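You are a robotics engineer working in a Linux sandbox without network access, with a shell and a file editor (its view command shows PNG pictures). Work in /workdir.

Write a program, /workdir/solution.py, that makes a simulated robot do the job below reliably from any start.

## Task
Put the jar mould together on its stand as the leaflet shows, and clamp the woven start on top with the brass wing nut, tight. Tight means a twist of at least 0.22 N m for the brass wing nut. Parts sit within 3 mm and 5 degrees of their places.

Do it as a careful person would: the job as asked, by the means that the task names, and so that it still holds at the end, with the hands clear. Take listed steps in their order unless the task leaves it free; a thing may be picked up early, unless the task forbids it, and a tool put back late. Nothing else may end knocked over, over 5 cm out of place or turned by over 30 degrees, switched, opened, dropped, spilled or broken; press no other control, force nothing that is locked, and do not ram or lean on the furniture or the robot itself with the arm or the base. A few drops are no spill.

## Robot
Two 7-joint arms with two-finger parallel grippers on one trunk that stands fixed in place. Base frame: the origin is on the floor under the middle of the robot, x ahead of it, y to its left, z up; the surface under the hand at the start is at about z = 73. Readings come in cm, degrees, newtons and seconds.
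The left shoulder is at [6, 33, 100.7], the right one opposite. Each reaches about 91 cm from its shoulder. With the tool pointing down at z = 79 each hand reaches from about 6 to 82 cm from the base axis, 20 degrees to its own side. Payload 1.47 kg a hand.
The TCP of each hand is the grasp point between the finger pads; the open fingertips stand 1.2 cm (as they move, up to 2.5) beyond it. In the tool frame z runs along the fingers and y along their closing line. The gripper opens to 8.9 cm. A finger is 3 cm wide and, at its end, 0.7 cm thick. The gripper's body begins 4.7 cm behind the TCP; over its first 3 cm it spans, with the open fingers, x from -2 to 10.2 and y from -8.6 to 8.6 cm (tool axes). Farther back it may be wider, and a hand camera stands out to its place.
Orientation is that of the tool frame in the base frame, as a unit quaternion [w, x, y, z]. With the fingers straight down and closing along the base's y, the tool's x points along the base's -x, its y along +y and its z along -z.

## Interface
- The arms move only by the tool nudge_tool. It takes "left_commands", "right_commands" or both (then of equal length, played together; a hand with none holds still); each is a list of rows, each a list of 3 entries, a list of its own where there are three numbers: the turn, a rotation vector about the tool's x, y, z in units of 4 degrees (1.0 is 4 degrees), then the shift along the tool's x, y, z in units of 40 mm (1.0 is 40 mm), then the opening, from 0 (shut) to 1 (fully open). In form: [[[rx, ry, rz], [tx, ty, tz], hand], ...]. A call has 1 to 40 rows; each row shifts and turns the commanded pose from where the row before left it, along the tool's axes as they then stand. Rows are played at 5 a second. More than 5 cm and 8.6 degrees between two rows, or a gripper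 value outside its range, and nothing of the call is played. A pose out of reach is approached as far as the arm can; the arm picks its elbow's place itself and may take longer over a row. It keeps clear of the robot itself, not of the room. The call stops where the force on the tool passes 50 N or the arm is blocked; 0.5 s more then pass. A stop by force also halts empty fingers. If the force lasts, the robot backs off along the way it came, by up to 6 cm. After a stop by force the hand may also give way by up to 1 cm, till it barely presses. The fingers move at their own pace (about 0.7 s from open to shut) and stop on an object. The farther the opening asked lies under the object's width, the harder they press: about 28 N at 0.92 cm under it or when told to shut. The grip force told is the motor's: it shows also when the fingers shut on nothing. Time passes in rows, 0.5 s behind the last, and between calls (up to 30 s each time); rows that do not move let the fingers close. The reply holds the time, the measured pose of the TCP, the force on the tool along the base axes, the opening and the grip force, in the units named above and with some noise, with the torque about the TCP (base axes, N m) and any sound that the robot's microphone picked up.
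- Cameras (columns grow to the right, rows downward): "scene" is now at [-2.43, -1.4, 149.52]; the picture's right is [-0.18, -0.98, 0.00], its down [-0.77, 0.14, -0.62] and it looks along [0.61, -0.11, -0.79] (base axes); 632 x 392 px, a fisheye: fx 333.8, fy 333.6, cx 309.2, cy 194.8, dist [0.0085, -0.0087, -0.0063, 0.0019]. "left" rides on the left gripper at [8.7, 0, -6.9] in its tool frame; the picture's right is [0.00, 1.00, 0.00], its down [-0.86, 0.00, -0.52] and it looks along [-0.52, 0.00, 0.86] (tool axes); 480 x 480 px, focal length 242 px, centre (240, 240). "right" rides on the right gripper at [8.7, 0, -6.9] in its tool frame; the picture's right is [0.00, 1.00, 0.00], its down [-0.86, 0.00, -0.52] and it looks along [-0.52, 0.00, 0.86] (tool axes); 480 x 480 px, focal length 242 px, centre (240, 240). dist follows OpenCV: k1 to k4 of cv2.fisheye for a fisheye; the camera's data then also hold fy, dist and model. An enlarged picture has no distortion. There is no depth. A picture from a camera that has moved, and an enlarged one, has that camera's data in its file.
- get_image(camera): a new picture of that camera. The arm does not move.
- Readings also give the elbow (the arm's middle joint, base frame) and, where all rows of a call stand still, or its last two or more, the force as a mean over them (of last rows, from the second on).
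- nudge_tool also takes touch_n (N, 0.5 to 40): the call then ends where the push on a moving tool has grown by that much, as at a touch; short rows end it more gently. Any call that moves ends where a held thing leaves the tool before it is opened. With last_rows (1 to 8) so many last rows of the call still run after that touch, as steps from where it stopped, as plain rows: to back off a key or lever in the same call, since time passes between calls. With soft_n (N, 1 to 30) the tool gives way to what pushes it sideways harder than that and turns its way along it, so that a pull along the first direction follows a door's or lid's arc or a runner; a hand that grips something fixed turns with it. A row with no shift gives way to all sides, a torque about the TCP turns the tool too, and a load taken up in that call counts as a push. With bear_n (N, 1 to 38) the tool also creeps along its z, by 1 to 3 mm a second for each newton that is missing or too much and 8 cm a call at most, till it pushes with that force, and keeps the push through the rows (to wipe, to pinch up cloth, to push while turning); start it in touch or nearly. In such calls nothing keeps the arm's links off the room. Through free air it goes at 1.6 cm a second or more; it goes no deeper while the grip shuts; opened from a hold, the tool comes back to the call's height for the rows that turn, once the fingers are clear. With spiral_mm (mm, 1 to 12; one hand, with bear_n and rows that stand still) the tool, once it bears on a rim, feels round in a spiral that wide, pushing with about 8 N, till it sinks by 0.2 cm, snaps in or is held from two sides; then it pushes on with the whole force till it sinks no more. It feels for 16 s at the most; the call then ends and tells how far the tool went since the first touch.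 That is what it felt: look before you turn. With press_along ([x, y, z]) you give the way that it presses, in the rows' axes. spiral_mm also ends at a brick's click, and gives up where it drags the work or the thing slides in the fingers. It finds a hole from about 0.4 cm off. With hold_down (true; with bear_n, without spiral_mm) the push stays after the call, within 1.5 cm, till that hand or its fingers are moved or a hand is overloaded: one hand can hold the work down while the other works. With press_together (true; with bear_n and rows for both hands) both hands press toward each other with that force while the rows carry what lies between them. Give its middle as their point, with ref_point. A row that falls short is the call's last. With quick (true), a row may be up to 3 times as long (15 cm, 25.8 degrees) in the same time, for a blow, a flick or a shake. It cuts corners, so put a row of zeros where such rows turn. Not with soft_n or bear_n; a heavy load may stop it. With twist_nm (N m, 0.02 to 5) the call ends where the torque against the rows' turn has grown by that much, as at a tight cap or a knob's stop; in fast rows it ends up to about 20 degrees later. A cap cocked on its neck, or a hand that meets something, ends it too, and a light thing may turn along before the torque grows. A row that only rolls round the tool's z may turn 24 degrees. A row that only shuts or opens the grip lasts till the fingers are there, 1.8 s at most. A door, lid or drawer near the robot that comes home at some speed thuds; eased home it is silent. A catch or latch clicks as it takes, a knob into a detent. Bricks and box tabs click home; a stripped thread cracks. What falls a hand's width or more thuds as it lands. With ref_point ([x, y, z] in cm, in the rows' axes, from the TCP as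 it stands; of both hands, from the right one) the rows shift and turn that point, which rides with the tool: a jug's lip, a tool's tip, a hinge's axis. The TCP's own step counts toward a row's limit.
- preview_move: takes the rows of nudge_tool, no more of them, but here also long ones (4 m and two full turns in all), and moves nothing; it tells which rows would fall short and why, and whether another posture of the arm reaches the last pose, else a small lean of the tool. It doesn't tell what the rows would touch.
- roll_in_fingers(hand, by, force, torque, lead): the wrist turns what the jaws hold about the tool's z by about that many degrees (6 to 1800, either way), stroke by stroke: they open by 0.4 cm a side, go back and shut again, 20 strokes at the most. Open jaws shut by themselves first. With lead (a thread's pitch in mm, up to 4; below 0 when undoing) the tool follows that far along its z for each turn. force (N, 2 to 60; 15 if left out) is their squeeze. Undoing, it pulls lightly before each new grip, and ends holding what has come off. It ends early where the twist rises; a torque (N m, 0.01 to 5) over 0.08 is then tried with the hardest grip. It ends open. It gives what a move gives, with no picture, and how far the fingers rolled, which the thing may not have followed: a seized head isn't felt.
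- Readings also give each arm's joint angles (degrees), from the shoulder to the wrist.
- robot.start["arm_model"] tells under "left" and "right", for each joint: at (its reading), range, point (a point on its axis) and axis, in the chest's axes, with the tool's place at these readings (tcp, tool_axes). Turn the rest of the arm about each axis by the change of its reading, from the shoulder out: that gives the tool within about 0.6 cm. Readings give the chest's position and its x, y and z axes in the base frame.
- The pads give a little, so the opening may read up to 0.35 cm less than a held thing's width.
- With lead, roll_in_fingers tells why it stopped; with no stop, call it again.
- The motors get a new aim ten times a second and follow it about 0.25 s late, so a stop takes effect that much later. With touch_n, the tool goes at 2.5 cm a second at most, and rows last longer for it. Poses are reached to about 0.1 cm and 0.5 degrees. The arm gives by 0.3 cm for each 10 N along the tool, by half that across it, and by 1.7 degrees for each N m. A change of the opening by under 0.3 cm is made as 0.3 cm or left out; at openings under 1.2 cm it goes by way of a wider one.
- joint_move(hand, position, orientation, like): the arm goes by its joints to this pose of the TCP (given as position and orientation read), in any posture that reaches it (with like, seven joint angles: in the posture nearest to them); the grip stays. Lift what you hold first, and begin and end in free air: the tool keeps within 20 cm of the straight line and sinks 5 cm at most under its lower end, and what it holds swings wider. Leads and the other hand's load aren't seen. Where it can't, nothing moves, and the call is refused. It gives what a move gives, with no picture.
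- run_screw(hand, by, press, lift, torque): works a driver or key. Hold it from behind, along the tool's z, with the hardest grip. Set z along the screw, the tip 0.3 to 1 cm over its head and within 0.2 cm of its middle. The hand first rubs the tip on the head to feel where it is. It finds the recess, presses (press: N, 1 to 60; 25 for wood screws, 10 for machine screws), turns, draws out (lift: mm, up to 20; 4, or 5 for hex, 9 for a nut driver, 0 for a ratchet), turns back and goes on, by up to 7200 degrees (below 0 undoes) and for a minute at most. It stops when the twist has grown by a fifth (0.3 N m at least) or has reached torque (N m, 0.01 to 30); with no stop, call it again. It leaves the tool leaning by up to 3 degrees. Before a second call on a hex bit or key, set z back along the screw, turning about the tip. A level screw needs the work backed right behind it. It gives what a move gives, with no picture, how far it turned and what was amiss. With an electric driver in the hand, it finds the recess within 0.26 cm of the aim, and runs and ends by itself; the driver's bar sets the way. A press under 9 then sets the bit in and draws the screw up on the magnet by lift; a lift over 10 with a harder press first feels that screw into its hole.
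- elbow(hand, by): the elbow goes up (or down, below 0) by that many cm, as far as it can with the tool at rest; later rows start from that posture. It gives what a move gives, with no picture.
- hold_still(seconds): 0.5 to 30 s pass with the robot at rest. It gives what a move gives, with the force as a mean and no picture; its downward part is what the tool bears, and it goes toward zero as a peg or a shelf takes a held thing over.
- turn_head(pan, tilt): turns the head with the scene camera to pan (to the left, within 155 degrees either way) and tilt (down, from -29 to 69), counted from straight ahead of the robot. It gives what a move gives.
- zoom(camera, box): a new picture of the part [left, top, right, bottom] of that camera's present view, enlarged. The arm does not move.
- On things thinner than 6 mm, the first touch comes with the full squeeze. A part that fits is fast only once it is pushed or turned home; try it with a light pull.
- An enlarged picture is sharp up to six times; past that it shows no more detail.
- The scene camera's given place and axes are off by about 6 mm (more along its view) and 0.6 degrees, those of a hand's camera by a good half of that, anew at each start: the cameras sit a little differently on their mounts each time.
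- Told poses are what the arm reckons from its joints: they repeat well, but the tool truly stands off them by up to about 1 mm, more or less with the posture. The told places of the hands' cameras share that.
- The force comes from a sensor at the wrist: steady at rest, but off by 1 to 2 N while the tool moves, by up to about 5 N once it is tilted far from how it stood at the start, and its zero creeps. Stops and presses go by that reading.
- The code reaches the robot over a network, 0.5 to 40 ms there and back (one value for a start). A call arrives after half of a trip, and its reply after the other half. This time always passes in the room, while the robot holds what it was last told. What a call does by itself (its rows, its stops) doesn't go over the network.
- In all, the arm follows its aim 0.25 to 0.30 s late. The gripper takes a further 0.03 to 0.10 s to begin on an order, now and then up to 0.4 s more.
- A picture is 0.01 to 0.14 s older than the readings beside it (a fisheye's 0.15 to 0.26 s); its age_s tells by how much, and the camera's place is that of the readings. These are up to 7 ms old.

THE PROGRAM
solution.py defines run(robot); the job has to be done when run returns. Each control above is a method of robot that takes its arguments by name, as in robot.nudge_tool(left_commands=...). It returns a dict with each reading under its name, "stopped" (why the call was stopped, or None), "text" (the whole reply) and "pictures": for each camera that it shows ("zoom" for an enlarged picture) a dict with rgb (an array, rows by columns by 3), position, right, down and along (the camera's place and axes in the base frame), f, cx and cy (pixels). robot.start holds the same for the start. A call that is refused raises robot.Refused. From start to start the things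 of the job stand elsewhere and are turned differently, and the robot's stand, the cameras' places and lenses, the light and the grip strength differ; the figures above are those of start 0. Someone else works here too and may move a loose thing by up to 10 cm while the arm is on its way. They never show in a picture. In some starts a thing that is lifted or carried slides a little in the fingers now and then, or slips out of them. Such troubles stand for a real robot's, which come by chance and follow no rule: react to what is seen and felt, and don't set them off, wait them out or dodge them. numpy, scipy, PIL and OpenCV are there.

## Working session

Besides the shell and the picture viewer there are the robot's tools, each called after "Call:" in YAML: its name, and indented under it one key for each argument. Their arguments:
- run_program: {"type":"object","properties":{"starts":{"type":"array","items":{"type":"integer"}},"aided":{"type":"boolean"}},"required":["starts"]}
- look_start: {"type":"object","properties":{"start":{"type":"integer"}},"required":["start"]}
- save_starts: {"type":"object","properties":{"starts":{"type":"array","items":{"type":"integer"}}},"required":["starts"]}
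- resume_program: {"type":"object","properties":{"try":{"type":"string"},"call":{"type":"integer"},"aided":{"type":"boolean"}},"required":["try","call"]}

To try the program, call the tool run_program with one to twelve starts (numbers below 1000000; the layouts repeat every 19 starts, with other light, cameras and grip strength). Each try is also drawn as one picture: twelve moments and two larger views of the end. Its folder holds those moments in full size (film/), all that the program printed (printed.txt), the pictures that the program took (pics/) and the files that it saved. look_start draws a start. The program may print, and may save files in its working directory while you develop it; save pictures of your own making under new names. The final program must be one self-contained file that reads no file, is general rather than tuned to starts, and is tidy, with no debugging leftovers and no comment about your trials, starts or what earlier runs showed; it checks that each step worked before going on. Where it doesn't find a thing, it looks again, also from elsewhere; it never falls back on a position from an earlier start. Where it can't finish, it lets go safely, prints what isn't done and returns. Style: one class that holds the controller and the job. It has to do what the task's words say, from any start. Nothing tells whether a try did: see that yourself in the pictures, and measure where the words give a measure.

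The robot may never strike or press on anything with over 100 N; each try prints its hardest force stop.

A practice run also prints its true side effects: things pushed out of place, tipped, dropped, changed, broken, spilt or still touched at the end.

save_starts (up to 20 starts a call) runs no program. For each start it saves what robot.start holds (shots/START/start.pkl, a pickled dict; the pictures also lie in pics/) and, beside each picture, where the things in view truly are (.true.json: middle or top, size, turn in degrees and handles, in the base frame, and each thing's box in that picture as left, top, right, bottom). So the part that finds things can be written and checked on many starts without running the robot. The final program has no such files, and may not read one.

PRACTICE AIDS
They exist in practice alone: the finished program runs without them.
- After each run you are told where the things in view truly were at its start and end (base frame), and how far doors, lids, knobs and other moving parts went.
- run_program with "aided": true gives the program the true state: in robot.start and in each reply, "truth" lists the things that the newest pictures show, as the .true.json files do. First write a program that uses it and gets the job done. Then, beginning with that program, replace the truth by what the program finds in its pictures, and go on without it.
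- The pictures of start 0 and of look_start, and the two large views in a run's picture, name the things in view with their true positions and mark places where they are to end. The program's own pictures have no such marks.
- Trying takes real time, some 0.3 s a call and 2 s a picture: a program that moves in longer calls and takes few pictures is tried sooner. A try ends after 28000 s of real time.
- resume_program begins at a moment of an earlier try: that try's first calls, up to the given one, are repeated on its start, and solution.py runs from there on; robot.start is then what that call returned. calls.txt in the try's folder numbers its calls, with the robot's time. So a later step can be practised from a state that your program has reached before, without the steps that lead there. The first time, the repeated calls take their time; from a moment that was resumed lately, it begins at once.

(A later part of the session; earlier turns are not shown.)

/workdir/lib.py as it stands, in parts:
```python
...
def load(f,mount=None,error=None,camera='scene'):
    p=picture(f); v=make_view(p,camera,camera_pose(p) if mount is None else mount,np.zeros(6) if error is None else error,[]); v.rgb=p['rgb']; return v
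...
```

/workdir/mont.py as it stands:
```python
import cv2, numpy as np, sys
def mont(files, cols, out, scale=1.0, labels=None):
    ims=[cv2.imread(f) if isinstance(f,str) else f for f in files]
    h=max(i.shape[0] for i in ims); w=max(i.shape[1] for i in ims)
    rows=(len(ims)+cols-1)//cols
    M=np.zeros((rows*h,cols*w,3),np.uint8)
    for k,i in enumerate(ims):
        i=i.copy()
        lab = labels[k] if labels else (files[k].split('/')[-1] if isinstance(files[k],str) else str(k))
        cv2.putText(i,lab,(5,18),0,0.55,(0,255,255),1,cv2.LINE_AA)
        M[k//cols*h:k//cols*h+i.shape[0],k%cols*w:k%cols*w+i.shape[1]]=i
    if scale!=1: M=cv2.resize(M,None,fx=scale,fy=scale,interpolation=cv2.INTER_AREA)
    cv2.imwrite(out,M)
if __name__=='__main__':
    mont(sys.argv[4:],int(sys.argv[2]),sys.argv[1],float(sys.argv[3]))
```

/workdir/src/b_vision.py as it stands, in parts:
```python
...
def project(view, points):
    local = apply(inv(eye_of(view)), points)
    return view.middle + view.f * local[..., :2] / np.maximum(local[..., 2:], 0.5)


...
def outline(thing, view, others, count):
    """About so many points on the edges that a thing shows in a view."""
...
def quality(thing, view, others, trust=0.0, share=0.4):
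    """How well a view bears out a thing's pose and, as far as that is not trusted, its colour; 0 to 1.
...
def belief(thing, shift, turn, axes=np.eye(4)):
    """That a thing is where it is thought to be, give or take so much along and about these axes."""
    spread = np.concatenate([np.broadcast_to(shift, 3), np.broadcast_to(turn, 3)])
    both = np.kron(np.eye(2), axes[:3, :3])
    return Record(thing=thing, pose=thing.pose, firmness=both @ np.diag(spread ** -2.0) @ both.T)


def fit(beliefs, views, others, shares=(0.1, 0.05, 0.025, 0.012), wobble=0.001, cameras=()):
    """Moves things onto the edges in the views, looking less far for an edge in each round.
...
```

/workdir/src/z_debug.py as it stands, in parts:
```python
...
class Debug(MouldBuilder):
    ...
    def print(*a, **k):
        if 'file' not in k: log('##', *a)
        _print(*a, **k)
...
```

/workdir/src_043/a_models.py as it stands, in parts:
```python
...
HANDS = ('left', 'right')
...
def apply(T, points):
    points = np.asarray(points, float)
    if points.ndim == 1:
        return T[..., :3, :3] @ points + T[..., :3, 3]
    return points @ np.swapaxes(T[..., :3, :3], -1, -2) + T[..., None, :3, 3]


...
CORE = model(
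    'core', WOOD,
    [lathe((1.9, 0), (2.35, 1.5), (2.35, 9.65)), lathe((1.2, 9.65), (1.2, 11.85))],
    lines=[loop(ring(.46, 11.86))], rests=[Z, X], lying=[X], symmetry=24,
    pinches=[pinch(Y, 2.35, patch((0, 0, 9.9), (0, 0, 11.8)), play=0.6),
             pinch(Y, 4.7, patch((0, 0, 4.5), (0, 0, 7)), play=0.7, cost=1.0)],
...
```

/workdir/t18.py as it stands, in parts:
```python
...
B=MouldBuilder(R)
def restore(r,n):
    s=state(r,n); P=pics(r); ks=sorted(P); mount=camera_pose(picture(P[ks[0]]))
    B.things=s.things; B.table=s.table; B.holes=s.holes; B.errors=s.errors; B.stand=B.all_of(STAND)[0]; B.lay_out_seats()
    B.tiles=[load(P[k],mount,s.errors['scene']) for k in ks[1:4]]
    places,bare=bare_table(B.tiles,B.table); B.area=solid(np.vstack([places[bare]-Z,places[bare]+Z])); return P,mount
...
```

```bash
cd /workdir && cat src/z_debug.py; cat sub.py t18.py t26.py build.sh
```

```text
FORCE = {}
BLIND = False
PROBE = False
LATE = {'wide stave':1,'narrow stave':1,'core':1,'hoop':1,'woven start':1,'wing nut':1}
from collections import Counter
import time as _time, pickle as _pickle
_log = open('log.txt', 'w')
def log(*a):
    print(*a, file=_log, flush=True)
def _draw(v, things, k=1):
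    im = np.ascontiguousarray(v.rgb[..., ::-1]).copy()
    for t in things:
        for u, w in outline(t, v, [x for x in _B.things if x.pose is not t.pose], 500).pixels: im[int(round(w)), int(round(u))] = (255, 255, 0)
    return im
_make_view = make_view
def make_view(picture, *a):
    v = _make_view(picture, *a); v.rgb = picture['rgb']; return v
def _p(T):
    f = lambda v, n: ','.join('%g' % (round(x, n) + 0) for x in v)
    return '(%s) ' % f(T[:3, 3], 2) + ('yaw%.0f' % np.degrees(np.arctan2(T[1, 0], T[0, 0])) if T[2, 2] > .998 else 'z(%s) x(%s)' % (f(T[:3, 2], 2), f(T[:3, 0], 2)))
_NAMES = {'wide stave': 'wide', 'narrow stave': 'narrow', 'core': 'core', 'hoop': 'neck hoop', 'woven start': 'woven jar', 'wing nut': 'wing nut'}
class Debug(MouldBuilder):
    n = 0; calls = 0; quiet = False
    def t(self): return '[%d %.0fs]' % (self.calls, self.state['time'])
    def call(self, control, **kw):
        self.calls += 1
        r = super().call(control, **kw)
        if r.get('stopped'):
            h = 'left' if 'left_commands' in kw else 'right'
            log('     stop', self.t(), r['stopped'][11:60].replace(' hand): the force on the tool', ''), r[h + '_finger_gap'], self.held.part.pose[:3, 3].round(2) if self.held else r[h + '_position'])
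        for l in r['text'].split('\n'):
            if 'out of reach' in l: h = l.split()[0]; log('     SHORT', self.t(), h, l[l.index('('):][:90], r[h + '_position'], r[h + '_joint angles'], r[h + '_elbow'])
        if 'sound' in r['text'] or 'hear' in r['text']: log('     SOUND', self.t(), [l for l in r['text'].split('\n') if 'sound' in l or 'hear' in l])
        if r.get('truth') and r['truth'] is not getattr(self, 'truth', None):
            self.truth = r['truth']; self.seen = getattr(self, 'seen', {})
            for t in self.truth:
                if any(k in t['name'] for k in ('core', 'neck hoop', 'woven jar', 'wing nut')):
                    old = self.seen.get(t['name']); self.seen[t['name']] = t['centre']
                    if old and norm(np.subtract(old, t['centre'])) > 1 and not (self.held and _NAMES[self.held.part.kind.name] in t['name']): log('     MOVED', self.t(), t['name'], old, t['centre'], t['tilt'])
        return r
    def in_reach(self, hand, goals):
        self.calls += 1
        ok = super().in_reach(hand, goals)
        if not ok: log('     not in reach', hand, coordinates(hand, np.array(goals)).round(2).tolist())
        return ok
    def true(self, thing):
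        c = [t for t in getattr(self, 'truth', []) if _NAMES.get(thing.kind.name, '?') in t['name']]
        if not c: return ''
        t = min(c, key=lambda t: norm(t['centre'] - centre_of(thing)))
        return 'TRUE %s yaw %s tilt %s' % (t['centre'], t['yaw'], t['tilt'])
    def save(self, tag, views, things):
        self.n += 1
        cv2.imwrite('d%03d_%s.jpg' % (self.n, tag), np.hstack([cv2.resize(_draw(v, things), (480, 480)) for v in views]))
        return 'd%03d' % self.n
    def refit(self, thing, views, *a):
        b = thing.pose; q = super().refit(thing, views, *a)
        if not self.quiet:
            log('   refit', self.t(), self.save(thing.kind.name[:4], views, [thing]), 'q %.2f' % q, 'd', (centre_of(thing) - apply(b, thing.kind.centre)).round(2), turn_between(b, thing.pose).round(1), 'at', thing.pose[:3, 3].round(2), self.true(thing))
        return q
    def confirm(self, hand, part, least):
        log('   CONFIRM', part.kind.name, least); super().confirm(hand, part, least)
    def check_mould(self):
        super().check_mould()
        if PROBE and not self.probed.get(len(self.open_seats())) and self.open_seats():
            self.probed[len(self.open_seats())] = 1; seat = self.open_seats()[0]; things = list(self.things); log('PROBE', seat.kind.name)
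            self.inspect(self.add(seat.kind, seat.pose), SURE_FIT); self.things = things
    probed = {}
    late = None
    def feel(self, hand, shift, touch, step=0.5):
        if LATE and self.held and touch == 3.5 and self.last_pick.manner is not PLAIN:
            if self.late is None: self.late = Counter(); self.rng2 = np.random.default_rng(int(abs(self.errors['left'][0]) * 1e6))
            key = (self.held.part.kind.name, len(self.open_seats()))
            if self.late[key] < LATE.get(key[0], 0) and (key[1] not in (10, 9)):
                self.late[key] += 1; self.drop_at = self.rng2.uniform(0.0, 0.8)
        return super().feel(hand, shift, touch, step)
    def hand_view(self, *a):
        self.last_views = getattr(self, 'last_views', [])[-1:] + [super().hand_view(*a)]
        return self.last_views[-1]
    def inspect(self, part, *a):
        self.quiet = True; b = part.pose; self.dump()
        try: ok = super().inspect(part, *a)
        finally: self.quiet = False
        log(' inspect', self.t(), part.kind.name, ok, 'SEAT' * len(a), self.save('insp', self.last_views, [part]), [round(float(quality(part, v, self.things)), 2) for v in self.last_views], getattr(self, 'explained', ''), 'from', b[:3, 3].round(0), 'to', _p(part.pose), self.true(part)); self.explained = ''
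        return ok
    def explain(self, part, views):
        t = _time.process_time(); q = super().explain(part, views); self.explained = getattr(self, 'explained', '') + ' %.2f/%.0fs' % (q, _time.process_time() - t); return q
    def calibrate(self):
        super().calibrate()
        self.dump(); log('calibrated', self.t(), {k: e.round(2).tolist() for k, e in self.errors.items()}, 'table %.2f' % self.table)
        log('   ', ' | '.join('%s %s' % (t.kind.name[:4], t.pose[:3, 3].round(2).tolist()) for t in self.things), 'yaw', turn_between(np.eye(4), self.stand.pose).round(2))
    def find_kit(self, views):
        if BLIND and not self.troubles: raise RuntimeError('forced blind')
        try: super().find_kit(views)
        finally: cv2.imwrite('kit%d.jpg' % len(self.troubles), np.hstack([_draw(v, self.things) for v in views])); log('kit', ' | '.join('%s %s' % (t.kind.name[:4], t.pose[:3, 3].round(1).tolist()) for t in self.things))
    def seeming_offset(self, hand, point):
        d = super().seeming_offset(hand, point); log('   offset', d.round(2), self.save('stand', self.last_views[-1:], [self.stand] + [p for p in self.all_of(*PARTS) if self.is_seated(p)])); return d
    def moves(self, part, seat):
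        m = super().moves(part, seat); self.last_moves = m; return m
    def pick(self, hand, part, grip):
        m = self.last_pick = [m for m in self.last_moves if m.grip is grip][0]
        log('PICK', self.t(), part.kind.name, hand, 'group', grip.group, 'depth %.2f cost %.1f' % (grip.depth, m.cost), _p(part.pose), '->', 'REST' if m.manner is PLAIN else 'seat', _p(m.goal), 'j', [round(j) for j in self.state[hand + '_joint angles'][:3]])
        super().pick(hand, part, grip); log('   held gap', self.held.gap, self.state[hand + '_grip_force'])
    def put(self, goal, manner):
        super().put(goal, manner); log('   put', self.t(), (self.held.part.pose - goal)[:3, 3].round(2), self.state[self.held.hand + '_wrist_force'])
    def twist(self, hand):
        t = super().twist(hand); log('     twist', t, self.tool(hand)[:3, 3], self.gap(hand), self.state[hand + '_wrist_force'], self.state[hand + '_joint angles'][6]); return t
    def dump(self):
        _pickle.dump(dict(things=[(t.kind.name, t.pose) for t in self.things], errors=self.errors, table=self.table, holes=self.holes, area=self.area and self.area.corners, failures=[(k.name, h, g) for k, h, g in self.failures]), open('state%d.pkl' % self.calls, 'wb'))
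    def drag(self, part):
        d = self.drags(part); log('DRAG', self.t(), part.kind.name, _p(part.pose), len(d), d and (d[0].hand, round(d[0].cost, 1), d[0].shift.round(1), _p(d[0].tool))); self.dump()
        super().drag(part)
    def grasp(self, hand, *a):
        try: super().grasp(hand, *a)
        except RuntimeError: log('     gap', self.gap(hand), self.state[hand + '_grip_force'], self.tool(hand)[:3, 3]); raise
    def set_aside(self):
        log('SET ASIDE', self.t()); super().set_aside()
    rng = None; dropped = None
    def travel(self, hand, goal):
        if FORCE and self.held and self.last_pick.manner is not PLAIN:
            if self.rng is None: self.rng = np.random.default_rng(int(abs(self.errors['left'][0]) * 1e6)); self.dropped = Counter()
            key = (self.held.part.kind.name, len(self.open_seats()))
            if self.dropped[key] < FORCE.get(key[0], 0):
                self.dropped[key] += 1; self.drop_at = self.rng.uniform(0.03, 1)
        super().travel(hand, goal)
    drop_at = None
    def play(self, hand, rows, **options):
        if self.drop_at is not None:
            k = int(self.drop_at * len(rows)); self.drop_at = None; gap = self.held.grip.gap + 1
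            rows = rows[:k] + [[r[0], r[1], min(1, gap / FULL_GAP)] for r in rows[k:k + 3]]; self.gaps[hand] = min(gap, FULL_GAP)
            super().play(hand, rows, **options); log('FORCED DROP', self.t(), k, _p(self.held.part.pose)); self.lose_hold()
        return super().play(hand, rows, **options)
    def back_off(self):
        import sys, traceback
        log('BACK OFF', self.t()); self.dump(); super().back_off()
def run(robot):
    global _B, print
    _print = print
    def print(*a, **k):
        if 'file' not in k: log('##', *a)
        _print(*a, **k)
    _B = Debug(robot); t = _time.process_time()
    _B.do_job(); log('END', _B.t(), 'cpu %.0f' % (_time.process_time() - t))
def sub(f,a,b,n=1):
    f={'a':'src/a_models.py','b':'src/b_vision.py','c':'src/c_arm.py','d':'src/d_job.py','z':'src/z_debug.py'}.get(f,f)
    s=open(f).read(); assert s.count(a)==n,(f,a,s.count(a)); open(f,'w').write(s.replace(a,b))
def between(f,a,b,new):
    f={'a':'src/a_models.py','b':'src/b_vision.py','c':'src/c_arm.py','d':'src/d_job.py','z':'src/z_debug.py'}.get(f,f)
    s=open(f).read(); assert s.count(a)==1,(f,a,s.count(a)); i=s.index(a); j=s.index(b,i+1) if b else len(s)
    open(f,'w').write(s[:i]+new+s[j:])
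from data import *
class R: start={'left_finger_gap':8.9,'right_finger_gap':8.9}
B=MouldBuilder(R)
def restore(r,n):
    s=state(r,n); P=pics(r); ks=sorted(P); mount=camera_pose(picture(P[ks[0]]))
    B.things=s.things; B.table=s.table; B.holes=s.holes; B.errors=s.errors; B.stand=B.all_of(STAND)[0]; B.lay_out_seats()
    B.tiles=[load(P[k],mount,s.errors['scene']) for k in ks[1:4]]
    places,bare=bare_table(B.tiles,B.table); B.area=solid(np.vstack([places[bare]-Z,places[bare]+Z])); return P,mount
f=lambda v:np.round(v,1).tolist()
if __name__=='__main__':
  for r,n,k in (('runs/030_start13',91,WIDE),('runs/030_start13',447,NARROW),('runs/030_start13',500,NARROW)):
    restore(r,n); part=min(B.all_of(k),key=lambda p:p.pose[2,2]); B.pushed_at=[]
    for rep in range(3):
        t=time.time(); D=B.drags(part); d=D[0]
        print(n,len(D),round(time.time()-t),'c',f(centre_of(part)),d.hand,round(d.cost,1),'tip',f(d.tip),'shift',f(d.shift),'axis',f(d.tool[:3,2]),'end',f(apply(d.end,k.centre)),f(d.end[:3,2])); B.pushed_at.append(d.tip)
  P,mount=restore('runs/030_start15',794)
  ks=[k for k in sorted(P) if k>773][:3]; B.tiles=[load(P[k],mount,B.errors['scene']) for k in sorted(P) if k>773 and 'zoom' in P[k]][:3]
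  B.things=B.others(*B.all_of(CORE)); t=time.time()
  for q,T in B.search(CORE,B.tiles,resting_poses(CORE,CORE.rests,15),B.things)[:6]: print(round(q,2),f(apply(T,CORE.centre)))
  print(time.time()-t)
from t18 import *
r='runs/045_start90'; P,mount=restore(r,385)
ks=[k for k in sorted(P) if 379<k<399]; print(ks)
core=B.all_of(CORE)[0]; ims=[]
for k in ks:
    p=picture(P[k]); hand='left' if k<386 else 'right'
    for hand in HANDS:
        v=load(P[k],None,B.errors[hand],hand); others=B.others(core)
        trial=Record(kind=CORE,pose=core.pose); fit([belief(trial,0.1,1)],[v],others,(0.025,0.012))
        print(k,hand,'share %.2f'%outline(core,v,others,100).share,'q %.2f %.2f'%(quality(trial,v,others,0.3),quality(trial,v,others,1)),'stand %.2f'%quality(B.stand,v,B.things), 'hoop %.2f'%quality(B.all_of(HOOP)[0],v,B.things))
    im=np.ascontiguousarray(v.rgb[...,::-1])
    for u,w in outline(trial,v,others,400).pixels: im[int(w+.5),int(u+.5)]=(255,255,0)
    ims.append(cv2.resize(im,(400,400)))
cv2.imwrite('v/m.png',np.vstack([np.hstack(ims[:3]),np.hstack(ims[3:6])]))
#!/bin/bash
cd /workdir
if [ "$1" = final ]; then cat src/[a-y]_*.py > solution.py; else cat src/[a-z]_*.py > solution.py; fi
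python3 -m py_compile solution.py && wc -l solution.py
```

```bash
cd /workdir && ls runs | tail -20; cat data.py; cat lg3.sh; for s in 108 103 92; do echo == $s; grep -n -i -E "inspect.*core|##|DRAG|FORCED" runs/047_start$s/log.txt | cut -c1-230 | head -40; done
```

```text
044_start86
044_start96
045_start100
045_start102
045_start86
045_start88
045_start90
045_start96
046_start90
046_start91
046_start92
046_start95
046_start96
046_start99
047_start102
047_start103
047_start107
047_start108
047_start92
047_start99
from lib import *
import re,ast
def cases(tag,runs):
    out=[]
    for r in runs:
        if not os.path.exists(r+'/log.txt'): continue
        P=dict(zip([int(l.split()[0]) for l in open(r+'/calls.txt') if 'zoom' in l or 'get_image' in l],sorted(glob.glob(r+'/pics/*.png'),key=lambda f:int(os.path.basename(f).split('_')[0]))[3:]))
        L=open(r+'/log.txt').read().split('\n'); hand=None; err=None
        for l in L:
            if l.startswith('calibrated'): err=ast.literal_eval(l[l.index('{'):l.index('}')+1])
            if l.startswith('PICK'): hand='left' if ' left group' in l else 'right'
            m=re.match(r'\s+refit \[(\d+) .*? (d\d+) q (\S+) .* at \[(.*?)\] TRUE (\[.*?\]) yaw (\S+) tilt (\S+)',l)
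            if m and os.path.exists(f'{r}/{m[2]}_{tag}.jpg') and int(m[1]) in P:
                v=load(P[int(m[1])],None,np.array(err[hand]),hand)
                out.append(Record(run=r,n=int(m[1]),v=v,true=np.array(ast.literal_eval(m[5])),tilt=float(m[7]),yaw=float(m[6]),got=np.array(m[4].split(),float),q=float(m[3])))
    return out
KINDS={k.name:k for k in (*PARTS,STAND,RACK,BOARD,PEG,LEAFLET)}
def pics(r):
    return dict(zip([int(l.split()[0]) for l in open(r+'/calls.txt') if 'zoom' in l or 'get_image' in l],sorted(glob.glob(r+'/pics/*.png'),key=lambda f:int(os.path.basename(f).split('_')[0]))[3:]))
def state(r,n=None):
    fs=sorted(glob.glob(r+'/state*.pkl'),key=lambda f:int(re.findall(r'(\d+)\.pkl',f)[0]))
    s=pickle.load(open(fs[0] if n is None else f'{r}/state{n}.pkl','rb')); s['things']=[Record(kind=KINDS[k],pose=T) for k,T in s['things']]; return Record(**s)
def calib_views(r):
    P=pics(r); s=state(r); ks=sorted(P); mount=camera_pose(picture(P[ks[0]]))
    V=[load(P[k],mount,s.errors['scene']) for k in ks[1:5]]
    V+=[load(P[k],None,s.errors[h],h) for h,kk in (('left',ks[5:13]),('right',ks[13:21])) for k in kk]
    return s,V
#!/bin/bash
# lg3.sh run first_call last_call : compact log between two call numbers
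awk -v a=$2 -v b=$3 '{ if (match($0,/\[[0-9]+ [0-9]+s\]/)) { n=substr($0,RSTART+1)+0 } if (n>=a && n<=b) print }' runs/$1/log.txt | grep -v "held gap\|offset\|^   put\|BACK OFF\|twist\|SOUND" | awk '/refit/{ if ($0 ~ /q (0\.[789]|1\.)/) next } {print}' | sed 's/   */ /g; s/\. /./g; s/\[ /[/g; s/ TRUE / T/; s/ stave//; s/np.float64//; s/ [0-9]*s\]/]/; s/Trouble: //; s/ depth [0-9.]*//' | cut -c1-${4:-190}
== 108
2:## Trouble: the racks are not in view.
42:FORCED DROP [136 282s] 6 (60.56,-14.84,76.76) yaw150
43:## Trouble: the wide stave slipped out of the fingers.
59:FORCED DROP [208 530s] 1 (63.89,-13.04,77.59) yaw90
60:## Trouble: the narrow stave slipped out of the fingers.
73:FORCED DROP [250 600s] 2 (67.51,-19.24,77.92) yaw-30
74:## Trouble: the narrow stave slipped out of the fingers.
86:FORCED DROP [294 672s] 1 (60.62,-19.06,77.45) yaw-150
87:## Trouble: the narrow stave slipped out of the fingers.
109:## Trouble: the core slipped out of the fingers.
111: inspect [383 850s] core True  d050 [0.72, 0.89]  0.84/5s from [62.  2. 73.] to (62.09,2.48,73.04) yaw-6 TRUE [62.1, 2.3, 78.9] yaw -60.0 tilt 0
121:FORCED DROP [404 899s] 22 (64.11,-17.11,83.99) yaw-150
122:## Trouble: the core slipped out of the fingers.
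124: inspect [424 927s] core True SEAT d056 [0.82, 0.79]  0.80/2s from [ 64. -17.  76.] to (63.89,-16.61,76.98) yaw-5 TRUE [63.9, -17.0, 82.3] yaw 26.0 tilt 0
125:DRAG [424 927s] core (63.89,-16.61,76.98) yaw-5 0 []
126:## Trouble: no hand can get at the core.
128:DRAG [437 959s] core (63.89,-16.61,76.98) yaw-5 0 []
129:## Trouble: no hand can get at the core.
131:DRAG [449 986s] core (63.89,-16.61,76.98) yaw-5 0 []
132:## Trouble: no hand can get at the core.
134:DRAG [462 1015s] core (63.89,-16.61,76.98) yaw-5 0 []
135:## Trouble: no hand can get at the core.
137:DRAG [474 1042s] core (63.89,-16.61,76.98) yaw-5 0 []
138:## Trouble: no hand can get at the core.
140:DRAG [487 1069s] core (63.89,-16.61,76.98) yaw-5 0 []
141:## Trouble: no hand can get at the core.
143:DRAG [499 1095s] core (63.89,-16.61,76.98) yaw-5 0 []
144:## Trouble: no hand can get at the core.
146:DRAG [512 1121s] core (63.89,-16.61,76.98) yaw-5 0 []
147:## Trouble: no hand can get at the core.
149:## Not done: core not seen in its place, hoop not seen in its place, woven start not seen in its place, wing nut not seen in its place, wing nut not tight.
== 103
43:FORCED DROP [128 250s] 4 (50.63,-14.82,78.24) yaw150
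44:## Trouble: the wide stave slipped out of the fingers.
57:FORCED DROP [188 418s] 0 (54.05,-13.01,77.79) yaw90
58:## Trouble: the narrow stave slipped out of the fingers.
71:FORCED DROP [233 486s] 0 (57.45,-18.88,78.21) yaw-30
72:## Trouble: the narrow stave slipped out of the fingers.
84:FORCED DROP [279 560s] 1 (50.65,-18.98,77.23) yaw-150
85:## Trouble: the narrow stave slipped out of the fingers.
108:FORCED DROP [347 687s] 16 (53.94,-16.95,85.73) yaw-150
109:## Trouble: the core slipped out of the fingers.
111: inspect [376 758s] core False  d053 [0.18, 0.55]  0.49/9s 0.45/10s 0.57/13s from [41. 51. 75.] to (41.84,46.39,74.53) z(0,1,0.02) x(-0.99,0,0.11) TRUE [54.0, -16.9, 82.3] yaw -17.0 tilt 0
112: inspect [385 791s] core True SEAT d054 [0.86, 0.8]  0.83/9s from [ 54. -17.  76.] to (54.05,-16.66,76.96) yaw8 TRUE [54.0, -16.9, 82.3] yaw -17.0 tilt 0
117:## Trouble: the fingers met something on their way to the core.
122:## Trouble: the core is not where it was.
124: inspect [448 938s] core False  d057 [0.21, 0.48]  0.51/10s 0.44/13s 0.51/15s from [41. 51. 75.] to (41.83,46.43,74.6) z(0.01,1,0.02) x(0.41,-0.03,0.91) TRUE [54.0, -16.9, 82.3] yaw -17.0 tilt 0
125: inspect [457 975s] core True SEAT d058 [0.95, 0.93]  0.94/9s from [ 54. -17.  76.] to (54.09,-17.03,76.48) yaw13 TRUE [54.0, -16.9, 82.3] yaw -17.0 tilt 0
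135:FORCED DROP [472 1009s] 12 (53.89,-16.92,86.86) yaw120
136:## Trouble: the hoop slipped out of the fingers.
149:FORCED DROP [512 1090s] 4 (54.03,-16.99,92.66) yaw-60
150:## Trouble: the woven start slipped out of the fingers.
181:FORCED DROP [578 1204s] 1 (54,-17.05,91.23) yaw-45
182:## Trouble: the wing nut slipped out of the fingers.
185:DRAG [599 1241s] wing nut (45.05,-16.85,73.9) z(0.2,-0.98,-0.01) x(0.94,0.18,0.29) 101 ('right', np.float64(2.7), array([ -2.1, -11.8,   0. ]), '(45.56,-12.46,77.29) z(0.24,-0.24,-0.94) x(-0.97,-0.03,-0.24)')
272:## The mould is together and the wing nut is tight.
== 92
39:FORCED DROP [120 228s] 8 (60.83,-10.29,76.11) yaw150
40:## Trouble: the wide stave slipped out of the fingers.
55:FORCED DROP [196 493s] 1 (63.86,-7.98,77.99) yaw90
56:## Trouble: the narrow stave slipped out of the fingers.
69:FORCED DROP [240 563s] 1 (67.52,-14,77.92) yaw-30
70:## Trouble: the narrow stave slipped out of the fingers.
83:FORCED DROP [292 646s] 0 (60.47,-13.88,77.64) yaw-150
84:## Trouble: the narrow stave slipped out of the fingers.
96:FORCED DROP [342 775s] 26 (64.03,-12.11,82.45) yaw-120
97:## Trouble: the core slipped out of the fingers.
99: inspect [372 844s] core False  d046 [0.12, 0.69]  0.48/9s 0.49/9s 0.57/13s from [51. 49. 75.] to (51.72,56.02,75.97) z(0.15,0.99,-0.05) x(0.48,-0.03,0.88) TRUE [63.9, -12.0, 82.3] yaw 87.0 tilt 0
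100: inspect [381 881s] core True SEAT d047 [0.82, 0.79]  0.81/10s from [ 64. -12.  76.] to (63.39,-12.11,77.24) yaw16 TRUE [63.9, -12.0, 82.3] yaw 87.0 tilt 0
122:FORCED DROP [425 978s] 3 (64,-11.91,89.7) yaw135
123:## Trouble: the hoop slipped out of the fingers.
136:FORCED DROP [462 1047s] 2 (64.08,-12.12,93.25) yaw-46
137:## Trouble: the woven start slipped out of the fingers.
152:## Trouble: the woven start is nowhere to be seen.
164:## Trouble: the woven start is nowhere to be seen.
173:## Trouble: the woven start is nowhere to be seen.
183:## Trouble: the woven start is nowhere to be seen.
194:## Trouble: the woven start is nowhere to be seen.
202:## Trouble: the woven start is nowhere to be seen.
211:## Trouble: the woven start is nowhere to be seen.
220:## Trouble: the woven start is nowhere to be seen.
222:## Not done: woven start not seen in its place, wing nut not seen in its place, wing nut not tight.
```

```bash
cd /workdir && grep -H "SEAT" runs/04*/log.txt | cut -c1-220 | sed 's/TRUE/T/' ; cat lib.py; ls runs/047_start108/*.pkl
```

```text
runs/047_start102/log.txt: inspect [228 428s] narrow stave True SEAT d036 [0.95, 0.77]  0.86/5s from [ 64. -18.  76.] to (64.13,-18.15,76.43) yaw91 T [64.0, -17.6, 81.7] yaw 90.0 tilt 0
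runs/047_start102/log.txt: inspect [274 504s] narrow stave True SEAT d042 [0.94, 0.94]  0.94/0s from [ 67. -24.  76.] to (67.31,-23.93,76.46) yaw-30 T [67.8, -24.1, 81.7] yaw -30.0 tilt 0
runs/047_start102/log.txt: inspect [323 592s] narrow stave True SEAT d049 [0.93, 0.99]  0.96/10s from [ 61. -24.  76.] to (60.54,-24.03,77.14) z(-0.22,-0.12,0.97) x(-0.84,-0.48,-0.25) T [58.9, -24.9, 82.1] yaw -150.0 
runs/047_start102/log.txt: inspect [394 716s] core True SEAT d061 [0.88, 0.89]  0.88/2s from [ 64. -22.  76.] to (63.88,-22.07,76.74) yaw1 T [64.1, -21.9, 82.3] yaw 158.0 tilt 0
runs/047_start102/log.txt: inspect [532 942s] wing nut True SEAT d084 [0.97, 0.84]  0.92/35s from [ 64. -22.  89.] to (64.42,-22.43,89.46) z(0.45,-0.54,0.71) x(-0.36,0.62,0.69) T [64.9, -23.1, 90.3] yaw -60.0 tilt 44
runs/047_start103/log.txt: inspect [168 386s] wide stave True SEAT d023 [0.98, 0.92]  0.95/0s from [ 51. -15.  76.] to (50.79,-15.18,76.42) yaw150 T [50.2, -14.8, 81.7] yaw 150.0 tilt 0
runs/047_start103/log.txt: inspect [211 448s] narrow stave True SEAT d029 [0.93, 0.89]  0.91/5s from [ 54. -13.  76.] to (54.06,-13.11,76.52) yaw92 T [54.0, -12.6, 81.7] yaw 90.0 tilt 0
runs/047_start103/log.txt: inspect [257 530s] narrow stave True SEAT d035 [0.98, 0.88]  0.93/0s from [ 57. -19.  76.] to (57.33,-19.12,76.41) yaw-31 T [57.8, -19.2, 81.7] yaw -30.0 tilt 0
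runs/047_start103/log.txt: inspect [302 599s] narrow stave True SEAT d041 [0.94, 0.93]  0.93/9s from [ 51. -19.  76.] to (50.56,-19.13,77.02) z(-0.12,-0.12,0.99) x(-0.85,-0.49,-0.16) T [49.5, -19.9, 82.1] yaw -150.0 t
runs/047_start103/log.txt: inspect [385 791s] core True SEAT d054 [0.86, 0.8]  0.83/9s from [ 54. -17.  76.] to (54.05,-16.66,76.96) yaw8 T [54.0, -16.9, 82.3] yaw -17.0 tilt 0
runs/047_start103/log.txt: inspect [457 975s] core True SEAT d058 [0.95, 0.93]  0.94/9s from [ 54. -17.  76.] to (54.09,-17.03,76.48) yaw13 T [54.0, -16.9, 82.3] yaw -17.0 tilt 0
runs/047_start107/log.txt: inspect [169 388s] wide stave True SEAT d023 [0.99, 0.9]  0.94/0s from [ 46. -15.  76.] to (45.64,-15.03,76.58) yaw150 T [45.2, -14.8, 81.7] yaw 150.0 tilt 0
runs/047_start107/log.txt: inspect [213 461s] narrow stave True SEAT d029 [0.96, 0.93]  0.94/0s from [ 49. -13.  76.] to (48.81,-12.85,76.39) yaw88 T [49.0, -12.6, 81.7] yaw 90.0 tilt 0
runs/047_start107/log.txt: inspect [299 596s] narrow stave True SEAT d041 [0.99, 0.84]  0.92/3s from [ 46. -19.  76.] to (45.56,-18.75,76.46) yaw-149 T [45.2, -19.1, 81.7] yaw -149.0 tilt 0
runs/047_start107/log.txt: inspect [352 719s] core True SEAT d048 [0.95, 0.74]  0.92/2s from [ 49. -17.  76.] to (49.01,-16.89,76.41) yaw2 T [49.0, -16.9, 82.3] yaw -128.0 tilt 0
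runs/047_start108/log.txt: inspect [192 498s] wide stave True SEAT d022 [0.98, 0.93]  0.95/0s from [ 61. -15.  76.] to (60.88,-15.06,76.62) yaw150 T [60.2, -14.8, 81.7] yaw 150.0 tilt 0
runs/047_start108/log.txt: inspect [231 566s] narrow stave True SEAT d028 [0.85, 0.79]  0.82/4s from [ 64. -13.  76.] to (64.01,-12.92,76.55) yaw89 T [64.0, -12.6, 81.7] yaw 90.0 tilt 0
runs/047_start108/log.txt: inspect [273 635s] narrow stave True SEAT d034 [0.94, 0.7]  0.82/8s from [ 67. -19.  76.] to (67.29,-19.04,76.67) yaw-31 T [67.8, -19.1, 81.6] yaw -30.0 tilt 0
runs/047_start108/log.txt: inspect [318 714s] narrow stave True SEAT d040 [0.95, 0.94]  0.94/10s from [ 61. -19.  76.] to (60.49,-19.03,77.07) z(-0.18,-0.08,0.98) x(-0.84,-0.5,-0.2) T [59.1, -19.7, 82.1] yaw -150.0 ti
runs/047_start108/log.txt: inspect [424 927s] core True SEAT d056 [0.82, 0.79]  0.80/2s from [ 64. -17.  76.] to (63.89,-16.61,76.98) yaw-5 T [63.9, -17.0, 82.3] yaw 26.0 tilt 0
runs/047_start92/log.txt: inspect [175 458s] wide stave True SEAT d021 [0.98, 0.91]  0.95/0s from [ 61. -10.  76.] to (60.67,-9.98,76.58) yaw150 T [60.3, -9.8, 81.7] yaw 150.0 tilt 0
runs/047_start92/log.txt: inspect [219 529s] narrow stave True SEAT d027 [0.98, 0.83]  0.90/7s from [64. -8. 76.] to (64.11,-8.08,76.47) yaw91 T [64.0, -7.6, 81.7] yaw 90.0 tilt 0
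runs/047_start92/log.txt: inspect [322 730s] narrow stave True SEAT d040 [0.77, 0.96]  0.79/14s 0.79/17s 0.87/6s from [ 61. -14.  76.] to (60.64,-13.84,76.48) yaw-151 T [60.2, -14.1, 81.7] yaw -150.0 tilt 0
runs/047_start92/log.txt: inspect [381 881s] core True SEAT d047 [0.82, 0.79]  0.81/10s from [ 64. -12.  76.] to (63.39,-12.11,77.24) yaw16 T [63.9, -12.0, 82.3] yaw 87.0 tilt 0
runs/047_start92/log.txt: inspect [491 1118s] woven start False SEAT d065 [0.31, 0.71]  0.39/15s 0.51/17s 0.64/18s from [ 64. -12.  88.] to (65.21,-14.17,85.82) z(-0.46,0.73,0.49) x(0.86,0.51,0.04) T [-115.8, -2.7, 0.
runs/047_start92/log.txt: inspect [567 1312s] woven start False SEAT d068 [0.33, 0.22]  0.28/4s from [ 64. -12.  88.] to (64.62,-13.12,87.84) yaw1 T [-115.8, -2.7, 0.2] yaw 87.0 tilt 0
runs/047_start92/log.txt: inspect [673 1557s] woven start False SEAT d074 [0.37, 0.87]  0.34/13s 0.45/15s 0.62/17s from [ 64. -12.  88.] to (64.14,-13.45,86.7) z(-0.08,0.51,0.86) x(0.98,-0.13,0.17) T [-115.8, -2.7, 0.
runs/047_start92/log.txt: inspect [770 1800s] woven start False SEAT d080 [0.25, 0.18]  0.33/14s 0.27/4s from [ 64. -12.  88.] to (64.67,-13.21,87.85) z(0.05,-0.05,1) x(1,0.02,-0.05) T [-115.8, -2.7, 0.2] yaw 87.0 til
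runs/047_start92/log.txt: inspect [868 2024s] woven start False SEAT d084 [0.33, 0.23]  0.28/4s from [ 64. -12.  88.] to (64.46,-10.89,87.97) z(-0.25,0.03,0.97) x(0.97,-0.01,0.25) T [-115.8, -2.7, 0.2] yaw 87.0 tilt 0
runs/047_start92/log.txt: inspect [941 2182s] woven start False SEAT d087 [0.25, 0.26]  0.26/5s from [ 64. -12.  88.] to (64.1,-12.98,87.62) z(-0.03,0.09,1) x(1,0.09,0.02) T [-115.8, -2.7, 0.2] yaw 87.0 tilt 0
runs/047_start92/log.txt: inspect [1036 2391s] woven start False SEAT d091 [0.33, 0.15]  0.24/4s from [ 64. -12.  88.] to (65.21,-11.25,87.6) z(-0.08,0,1) x(1,-0.04,0.08) T [-115.8, -2.7, 0.2] yaw 87.0 tilt 0
runs/047_start92/log.txt: inspect [1123 2601s] woven start False SEAT d096 [0.37, 0.21]  0.29/4s from [ 64. -12.  88.] to (64.65,-13.11,87.82) yaw1 T [-115.8, -2.7, 0.2] yaw 87.0 tilt 0
runs/047_start92/log.txt: inspect [1219 2842s] woven start False SEAT d100 [0.0, 0.19]  0.43/13s 0.40/16s 0.41/19s from [ 64. -12.  88.] to (64.13,-11.48,85.14) z(-0.02,0.28,0.96) x(1,-0.07,0.04) T [-115.8, -2.7, 0.2]
runs/047_start92/log.txt: inspect [1302 3086s] woven start False SEAT d104 [0.53, 0.81]  0.41/16s 0.57/15s 0.77/20s from [ 64. -12.  88.] to (65.34,-14.16,85.72) z(-0.46,0.76,0.46) x(0.74,0.05,0.67) T [-115.8, -2.7, 0
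runs/047_start92/log.txt: inspect [1405 3368s] woven start False SEAT d108 [0.42, 0.57]  0.40/18s 0.57/23s 0.49/24s from [ 64. -12.  88.] to (63.91,-13.71,86.89) z(0.02,0.45,0.89) x(0.93,-0.34,0.16) T [-115.8, -2.7, 0
runs/047_start92/log.txt: inspect [1479 3564s] woven start False SEAT d111 [0.39, 0.18]  0.28/5s from [ 64. -12.  88.] to (64.63,-13.17,87.77) yaw2 T [-115.8, -2.7, 0.2] yaw 87.0 tilt 0
runs/047_start92/log.txt: inspect [1578 3829s] woven start False SEAT d115 [0.28, 0.83]  0.42/19s 0.44/19s 0.68/31s from [ 64. -12.  88.] to (65.19,-14.28,85.68) z(-0.45,0.76,0.46) x(0.8,0.12,0.59) T [-115.8, -2.7, 0.
runs/047_start92/log.txt: inspect [1660 4078s] woven start False SEAT d119 [0.15, 0.25]  0.42/13s 0.46/15s 0.42/20s from [ 64. -12.  88.] to (65.34,-11.24,86.58) z(-0.44,-0.17,0.88) x(0.82,-0.48,0.31) T [-115.8, -2.7,
runs/047_start92/log.txt: inspect [1749 4316s] woven start False SEAT d121 [0.43, 0.9]  0.36/12s 0.46/15s 0.66/18s from [ 64. -12.  88.] to (65.01,-13.83,86.8) z(-0.24,0.53,0.82) x(0.94,0.33,0.07) T [-115.8, -2.7, 0.2
runs/047_start92/log.txt: inspect [1823 4503s] woven start False SEAT d124 [0.44, 0.08]  0.26/3s from [ 64. -12.  88.] to (64.63,-12.56,87.19) z(0.07,0.15,0.99) x(1,0.04,-0.08) T [-115.8, -2.7, 0.2] yaw 87.0 tilt 0
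runs/047_start99/log.txt: inspect [161 369s] wide stave True SEAT d020 [0.97, 0.92]  0.95/0s from [ 51. -15.  76.] to (50.59,-14.97,76.44) yaw150 T [50.2, -14.8, 81.7] yaw 150.0 tilt 0
runs/047_start99/log.txt: inspect [204 439s] narrow stave True SEAT d026 [0.97, 0.86]  0.91/4s from [ 54. -13.  76.] to (53.94,-13.1,76.41) yaw91 T [54.0, -12.6, 81.7] yaw 90.0 tilt 0
runs/047_start99/log.txt: inspect [293 583s] narrow stave True SEAT d038 [0.98, 0.76]  0.86/4s from [ 51. -19.  76.] to (50.65,-18.9,76.39) yaw-150 T [50.2, -19.2, 81.7] yaw -149.0 tilt 0
runs/047_start99/log.txt: inspect [335 655s] core True SEAT d044 [0.94, 0.9]  0.93/0s from [ 54. -17.  76.] to (53.85,-16.95,76.47) yaw-1 T [54.0, -17.0, 82.3] yaw 116.0 tilt 0
import json,pickle,glob,time,sys,os
exec(''.join(open(f).read() for f in sorted(glob.glob('/workdir/src/[a-y]_*.py'))))
from mont import mont
def picture(f):
    f=f[:-4] if f.endswith('.png') else f
    d=json.load(open(f+'.json')); d['rgb']=cv2.imread(f+'.png')[...,::-1]; return d
def load(f,mount=None,error=None,camera='scene'):
    p=picture(f); v=make_view(p,camera,camera_pose(p) if mount is None else mount,np.zeros(6) if error is None else error,[]); v.rgb=p['rgb']; return v
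def draw(v,things,k=1,col=(255,255,0),im=None):
    im=cv2.resize(np.ascontiguousarray(v.rgb[...,::-1]),None,fx=k,fy=k,interpolation=cv2.INTER_CUBIC) if im is None else im
    for t in things:
        for u,w in outline(t,v,things,int(np.clip(9*k*t.kind.radius*pixels_per_cm(v,centre_of(t)),100,3000))).pixels: im[int(round((w+.5)*k-.5)),int(round((u+.5)*k-.5))]=col
    return im
LAY={0:(54,-12),1:(69,-7),11:(69,-7),2:(59,-17),3:(49,-12),4:(54,-17),8:(54,-17),9:(54,-17),5:(49,-2),6:(59,-12),7:(64,-22),10:(54,-22),17:(54,-22),12:(49,-17),13:(64,-17),14:(59,-7),15:(49,-7),16:(64,-12),18:(54,-12)}
def world(n):
    S=np.array([*LAY[n%19],0.]); tr=json.load(open(f'/workdir/shots/{n%19}/pics/000_scene.true.json'))['things']
    g=lambda k:[t for t in tr if k in t['name']][0]
    W=[Record(kind=STAND,pose=pose(S+76.45*Z))]
    for k,s in ((WIDE,1),(NARROW,-1)):
        W+=[Record(kind=k,pose=pose(S+(5,s*y,75),180*Z)) for y in (17,26.5,36)]+[Record(kind=RACK,pose=pose(S+(5.4,s*26.5,75)))]
    W+=[Record(kind=BOARD,pose=pose(S+(-11,-24,73))),Record(kind=PEG,pose=pose(S+(-11,-20,75.2))),Record(kind=DISC,pose=pose(S+(-11,-20,75.2)))]
    W+=[Record(kind=k,pose=pose([*g(nm)['centre'][:2],73])) for k,nm in ((CORE,'core'),(HOOP,'neck hoop'))]
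    t=g('wing nut'); T=pose(turn=t['yaw']*Z)@pose(turn=t['tilt']*X)
    W+=[Record(kind=NUT,pose=moved(T,np.array(t['centre'])-apply(T,NUT.centre)) if t['tilt'] else pose([*t['centre'][:2],73.75],t['yaw']*Z))]
    return W
runs/047_start108/state136.pkl
runs/047_start108/state145.pkl
runs/047_start108/state158.pkl
runs/047_start108/state170.pkl
runs/047_start108/state183.pkl
runs/047_start108/state208.pkl
runs/047_start108/state225.pkl
runs/047_start108/state250.pkl
runs/047_start108/state267.pkl
runs/047_start108/state294.pkl
runs/047_start108/state312.pkl
runs/047_start108/state359.pkl
runs/047_start108/state375.pkl
runs/047_start108/state404.pkl
runs/047_start108/state418.pkl
runs/047_start108/state424.pkl
runs/047_start108/state437.pkl
runs/047_start108/state449.pkl
runs/047_start108/state462.pkl
runs/047_start108/state474.pkl
runs/047_start108/state487.pkl
runs/047_start108/state499.pkl
runs/047_start108/state512.pkl
runs/047_start108/state64.pkl
runs/047_start108/state7.pkl
```

```bash
cd /workdir && export OMP_NUM_THREADS=1 OPENBLAS_NUM_THREADS=1 && cat > t27.py <<'E'
from t18 import *
import re
def test(r,n,label):
    ss=sorted(int(re.findall(r'(\d+)\.pkl',f)[0]) for f in glob.glob(r+'/state*.pkl')); s=max(k for k in ss if k<n)
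    P,mount=restore(r,s); ks=[k for k in sorted(P) if s<k<=n][-2:]
    seat=[x for x in B.seats if x.kind is CORE][0]; others=[t for t in B.things if t.kind is not CORE]
    out=[]
    for k in ks:
        hand='left' if "'left'" in [l for l in open(r+'/calls.txt') if l.split()[0]==str(k)][0] or 'left' in [l for l in open(r+'/calls.txt') if l.split()[0]==str(k)][0] else 'right'
        qs=[]
        for hand in HANDS:
            v=load(P[k],None,B.errors[hand],hand); qs.append((quality(B.stand,v,B.things),hand,v))
        _,hand,v=max(qs,key=lambda e:e[0])
        t=Record(kind=CORE,pose=seat.pose); q0=quality(t,v,others,1,0.1); q03=quality(t,v,others,0.3,0.1)
        fit([belief(t,0.1,1)],[v],others,(0.025,0.012)); q1=quality(t,v,others,1,0.1)
        out.append('%s exact %.2f/%.2f tight %.2f'%(hand[0],q0,q03,q1))
    print(label,r[5:],n,out)
for s,n in ((108,424),(103,385),(103,457),(92,381),(102,394),(107,352),(99,335)): test('runs/047_start%d'%s,n,'present')
test('runs/045_start90',398,'present')
for s,n in ((108,318),(103,302),(92,322),(102,323),(107,299),(99,293)): test('runs/047_start%d'%s,n,'absent')
E
python3 t27.py
```

```text
present 047_start108 424 ['l exact 0.38/0.38 tight 0.49', 'l exact 0.45/0.45 tight 0.92']
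present 047_start103 385 ['r exact 0.47/0.47 tight 0.96', 'r exact 0.29/0.29 tight 0.93']
present 047_start103 457 ['r exact 0.45/0.45 tight 0.94', 'r exact 0.43/0.43 tight 0.92']
present 047_start92 381 ['l exact 0.42/0.42 tight 0.97', 'l exact 0.45/0.45 tight 0.42']
present 047_start102 394 ['l exact 0.48/0.48 tight 0.92', 'l exact 0.58/0.58 tight 0.91']
present 047_start107 352 ['r exact 0.51/0.51 tight 0.96', 'r exact 0.51/0.51 tight 0.89']
present 047_start99 335 ['r exact 0.43/0.43 tight 0.96', 'r exact 0.39/0.39 tight 0.91']
present 045_start90 398 ['l exact 0.44/0.44 tight 0.75', 'l exact 0.43/0.43 tight 0.75']
absent 047_start108 318 ['r exact 0.14/0.14 tight 0.14', 'r exact 0.43/0.43 tight 0.53']
absent 047_start103 302 ['r exact 0.29/0.29 tight 0.28', 'l exact 0.21/0.21 tight 0.37']
absent 047_start92 322 ['r exact 0.51/0.51 tight 0.58', 'r exact 0.35/0.35 tight 0.39']
absent 047_start102 323 ['l exact 0.52/0.52 tight 0.55', 'r exact 0.36/0.36 tight 0.39']
absent 047_start107 299 ['r exact 0.53/0.53 tight 0.50', 'r exact 0.17/0.17 tight 0.19']
absent 047_start99 293 ['r exact 0.33/0.33 tight 0.61', 'r exact 0.25/0.25 tight 0.31']
```

```bash
cd /workdir && export OMP_NUM_THREADS=1 OPENBLAS_NUM_THREADS=1 && cat > t27.py <<'E'
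from t18 import *
import re
ims=[]
def test(r,n,label):
    ss=sorted(int(re.findall(r'(\d+)\.pkl',f)[0]) for f in glob.glob(r+'/state*.pkl')); s=max(k for k in ss if k<n)
    P,mount=restore(r,s); ks=[k for k in sorted(P) if s<k<=n][-2:]
    seat=[x for x in B.seats if x.kind is CORE][0]; others=[t for t in B.things if t.kind is not CORE]
    out=[]; V=[]
    for k in ks:
        qs=[]
        for hand in HANDS:
            v=load(P[k],None,B.errors[hand],hand); qs.append((quality(B.stand,v,B.things),hand,v))
        _,hand,v=max(qs,key=lambda e:e[0]); V.append(v)
    for sp,sh in ((0.1,(0.025,0.012)),(0.1,(0.05,0.025,0.012)),(0.05,(0.05,0.025,0.012))):
        t=Record(kind=CORE,pose=seat.pose); fit([belief(t,sp,1)],V,others,sh)
        out.append('%s %s'%([round(float(quality(t,v,others,1,0.1)),2) for v in V],(apply(t.pose,11*Z)-apply(seat.pose,11*Z)).round(2)))
    print(label,r[5:],n,*out)
    if label=='present':
      for v in V:
        im=cv2.resize(np.ascontiguousarray(v.rgb[...,::-1]),None,fx=2,fy=2,interpolation=cv2.INTER_CUBIC)
        for u,w in outline(seat,v,others,700).pixels: im[int(2*w+1),int(2*u+1)]=(255,255,0)
        c=(2*project(v,apply(seat.pose,11*Z))).astype(int); im=np.pad(im,((200,200),(200,200),(0,0))); ims.append(im[c[1]+30:c[1]+370,c[0]+30:c[0]+370])
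for s,n in ((108,424),(103,385),(103,457),(92,381),(102,394),(107,352),(99,335)): test('runs/047_start%d'%s,n,'present')
test('runs/045_start90',398,'present')
for s,n in ((108,318),(103,302),(92,322),(102,323),(107,299),(99,293)): test('runs/047_start%d'%s,n,'absent')
cv2.imwrite('v/m.png',np.vstack([np.hstack(ims[:4]),np.hstack(ims[6:10])]))
E
python3 t27.py
```

```text
present 047_start108 424 [0.59, 0.81] [-0.11  0.08  0.24] [0.89, 0.91] [-0.15  0.09  0.45] [0.78, 0.75] [-0.15  0.08  0.16]
present 047_start103 385 [0.95, 0.91] [ 0.05 -0.12  0.08] [0.94, 0.93] [ 0.06 -0.13  0.07] [0.94, 0.93] [ 0.06 -0.14  0.04]
present 047_start103 457 [0.94, 0.93] [ 0.06 -0.1   0.06] [0.93, 0.92] [ 0.06 -0.1   0.06] [0.94, 0.92] [ 0.06 -0.1   0.05]
present 047_start92 381 [0.97, 0.55] [-0.08 -0.12  0.28] [0.96, 0.95] [-0.13 -0.16  0.31] [0.91, 0.9] [-0.13 -0.17  0.16]
present 047_start102 394 [0.92, 0.91] [ 0.11  0.04 -0.25] [0.91, 0.91] [ 0.12  0.04 -0.29] [0.92, 0.92] [ 0.12  0.04 -0.21]
present 047_start107 352 [0.94, 0.89] [-0.03  0.11 -0.04] [0.94, 0.91] [-0.03  0.11 -0.04] [0.95, 0.89] [-0.03  0.11 -0.04]
present 047_start99 335 [0.95, 0.91] [-0.15  0.01  0.07] [0.95, 0.91] [-0.15  0.01  0.07] [0.95, 0.9] [-0.15  0.01  0.06]
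present 045_start90 398 [0.69, 0.51] [-0.    0.09  0.2 ] [0.69, 0.55] [-0.    0.12  0.11] [0.74, 0.51] [-0.01  0.12  0.03]
absent 047_start108 318 [0.21, 0.54] [ 0.02 -0.05  0.  ] [0.12, 0.61] [ 0.   -0.15  0.07] [0.11, 0.59] [ 0.01 -0.14 -0.01]
absent 047_start103 302 [0.31, 0.37] [-0.    0.02 -0.04] [0.26, 0.37] [ 0.    0.03 -0.02] [0.26, 0.39] [-0.01  0.02  0.  ]
absent 047_start92 322 [0.57, 0.39] [ 0.03  0.03 -0.03] [0.58, 0.38] [ 0.04  0.03 -0.03] [0.58, 0.39] [ 0.01  0.02 -0.02]
absent 047_start102 323 [0.54, 0.36] [ 0.02 -0.01 -0.02] [0.62, 0.36] [ 0.07  0.11 -0.09] [0.59, 0.36] [ 0.05  0.08 -0.06]
absent 047_start107 299 [0.51, 0.27] [-0.05  0.04  0.  ] [0.7, 0.37] [-0.13  0.07  0.01] [0.69, 0.35] [-0.12  0.07  0.01]
absent 047_start99 293 [0.62, 0.25] [-0.08  0.09  0.07] [0.61, 0.27] [-0.12  0.12  0.08] [0.61, 0.25] [-0.09  0.11  0.05]
```

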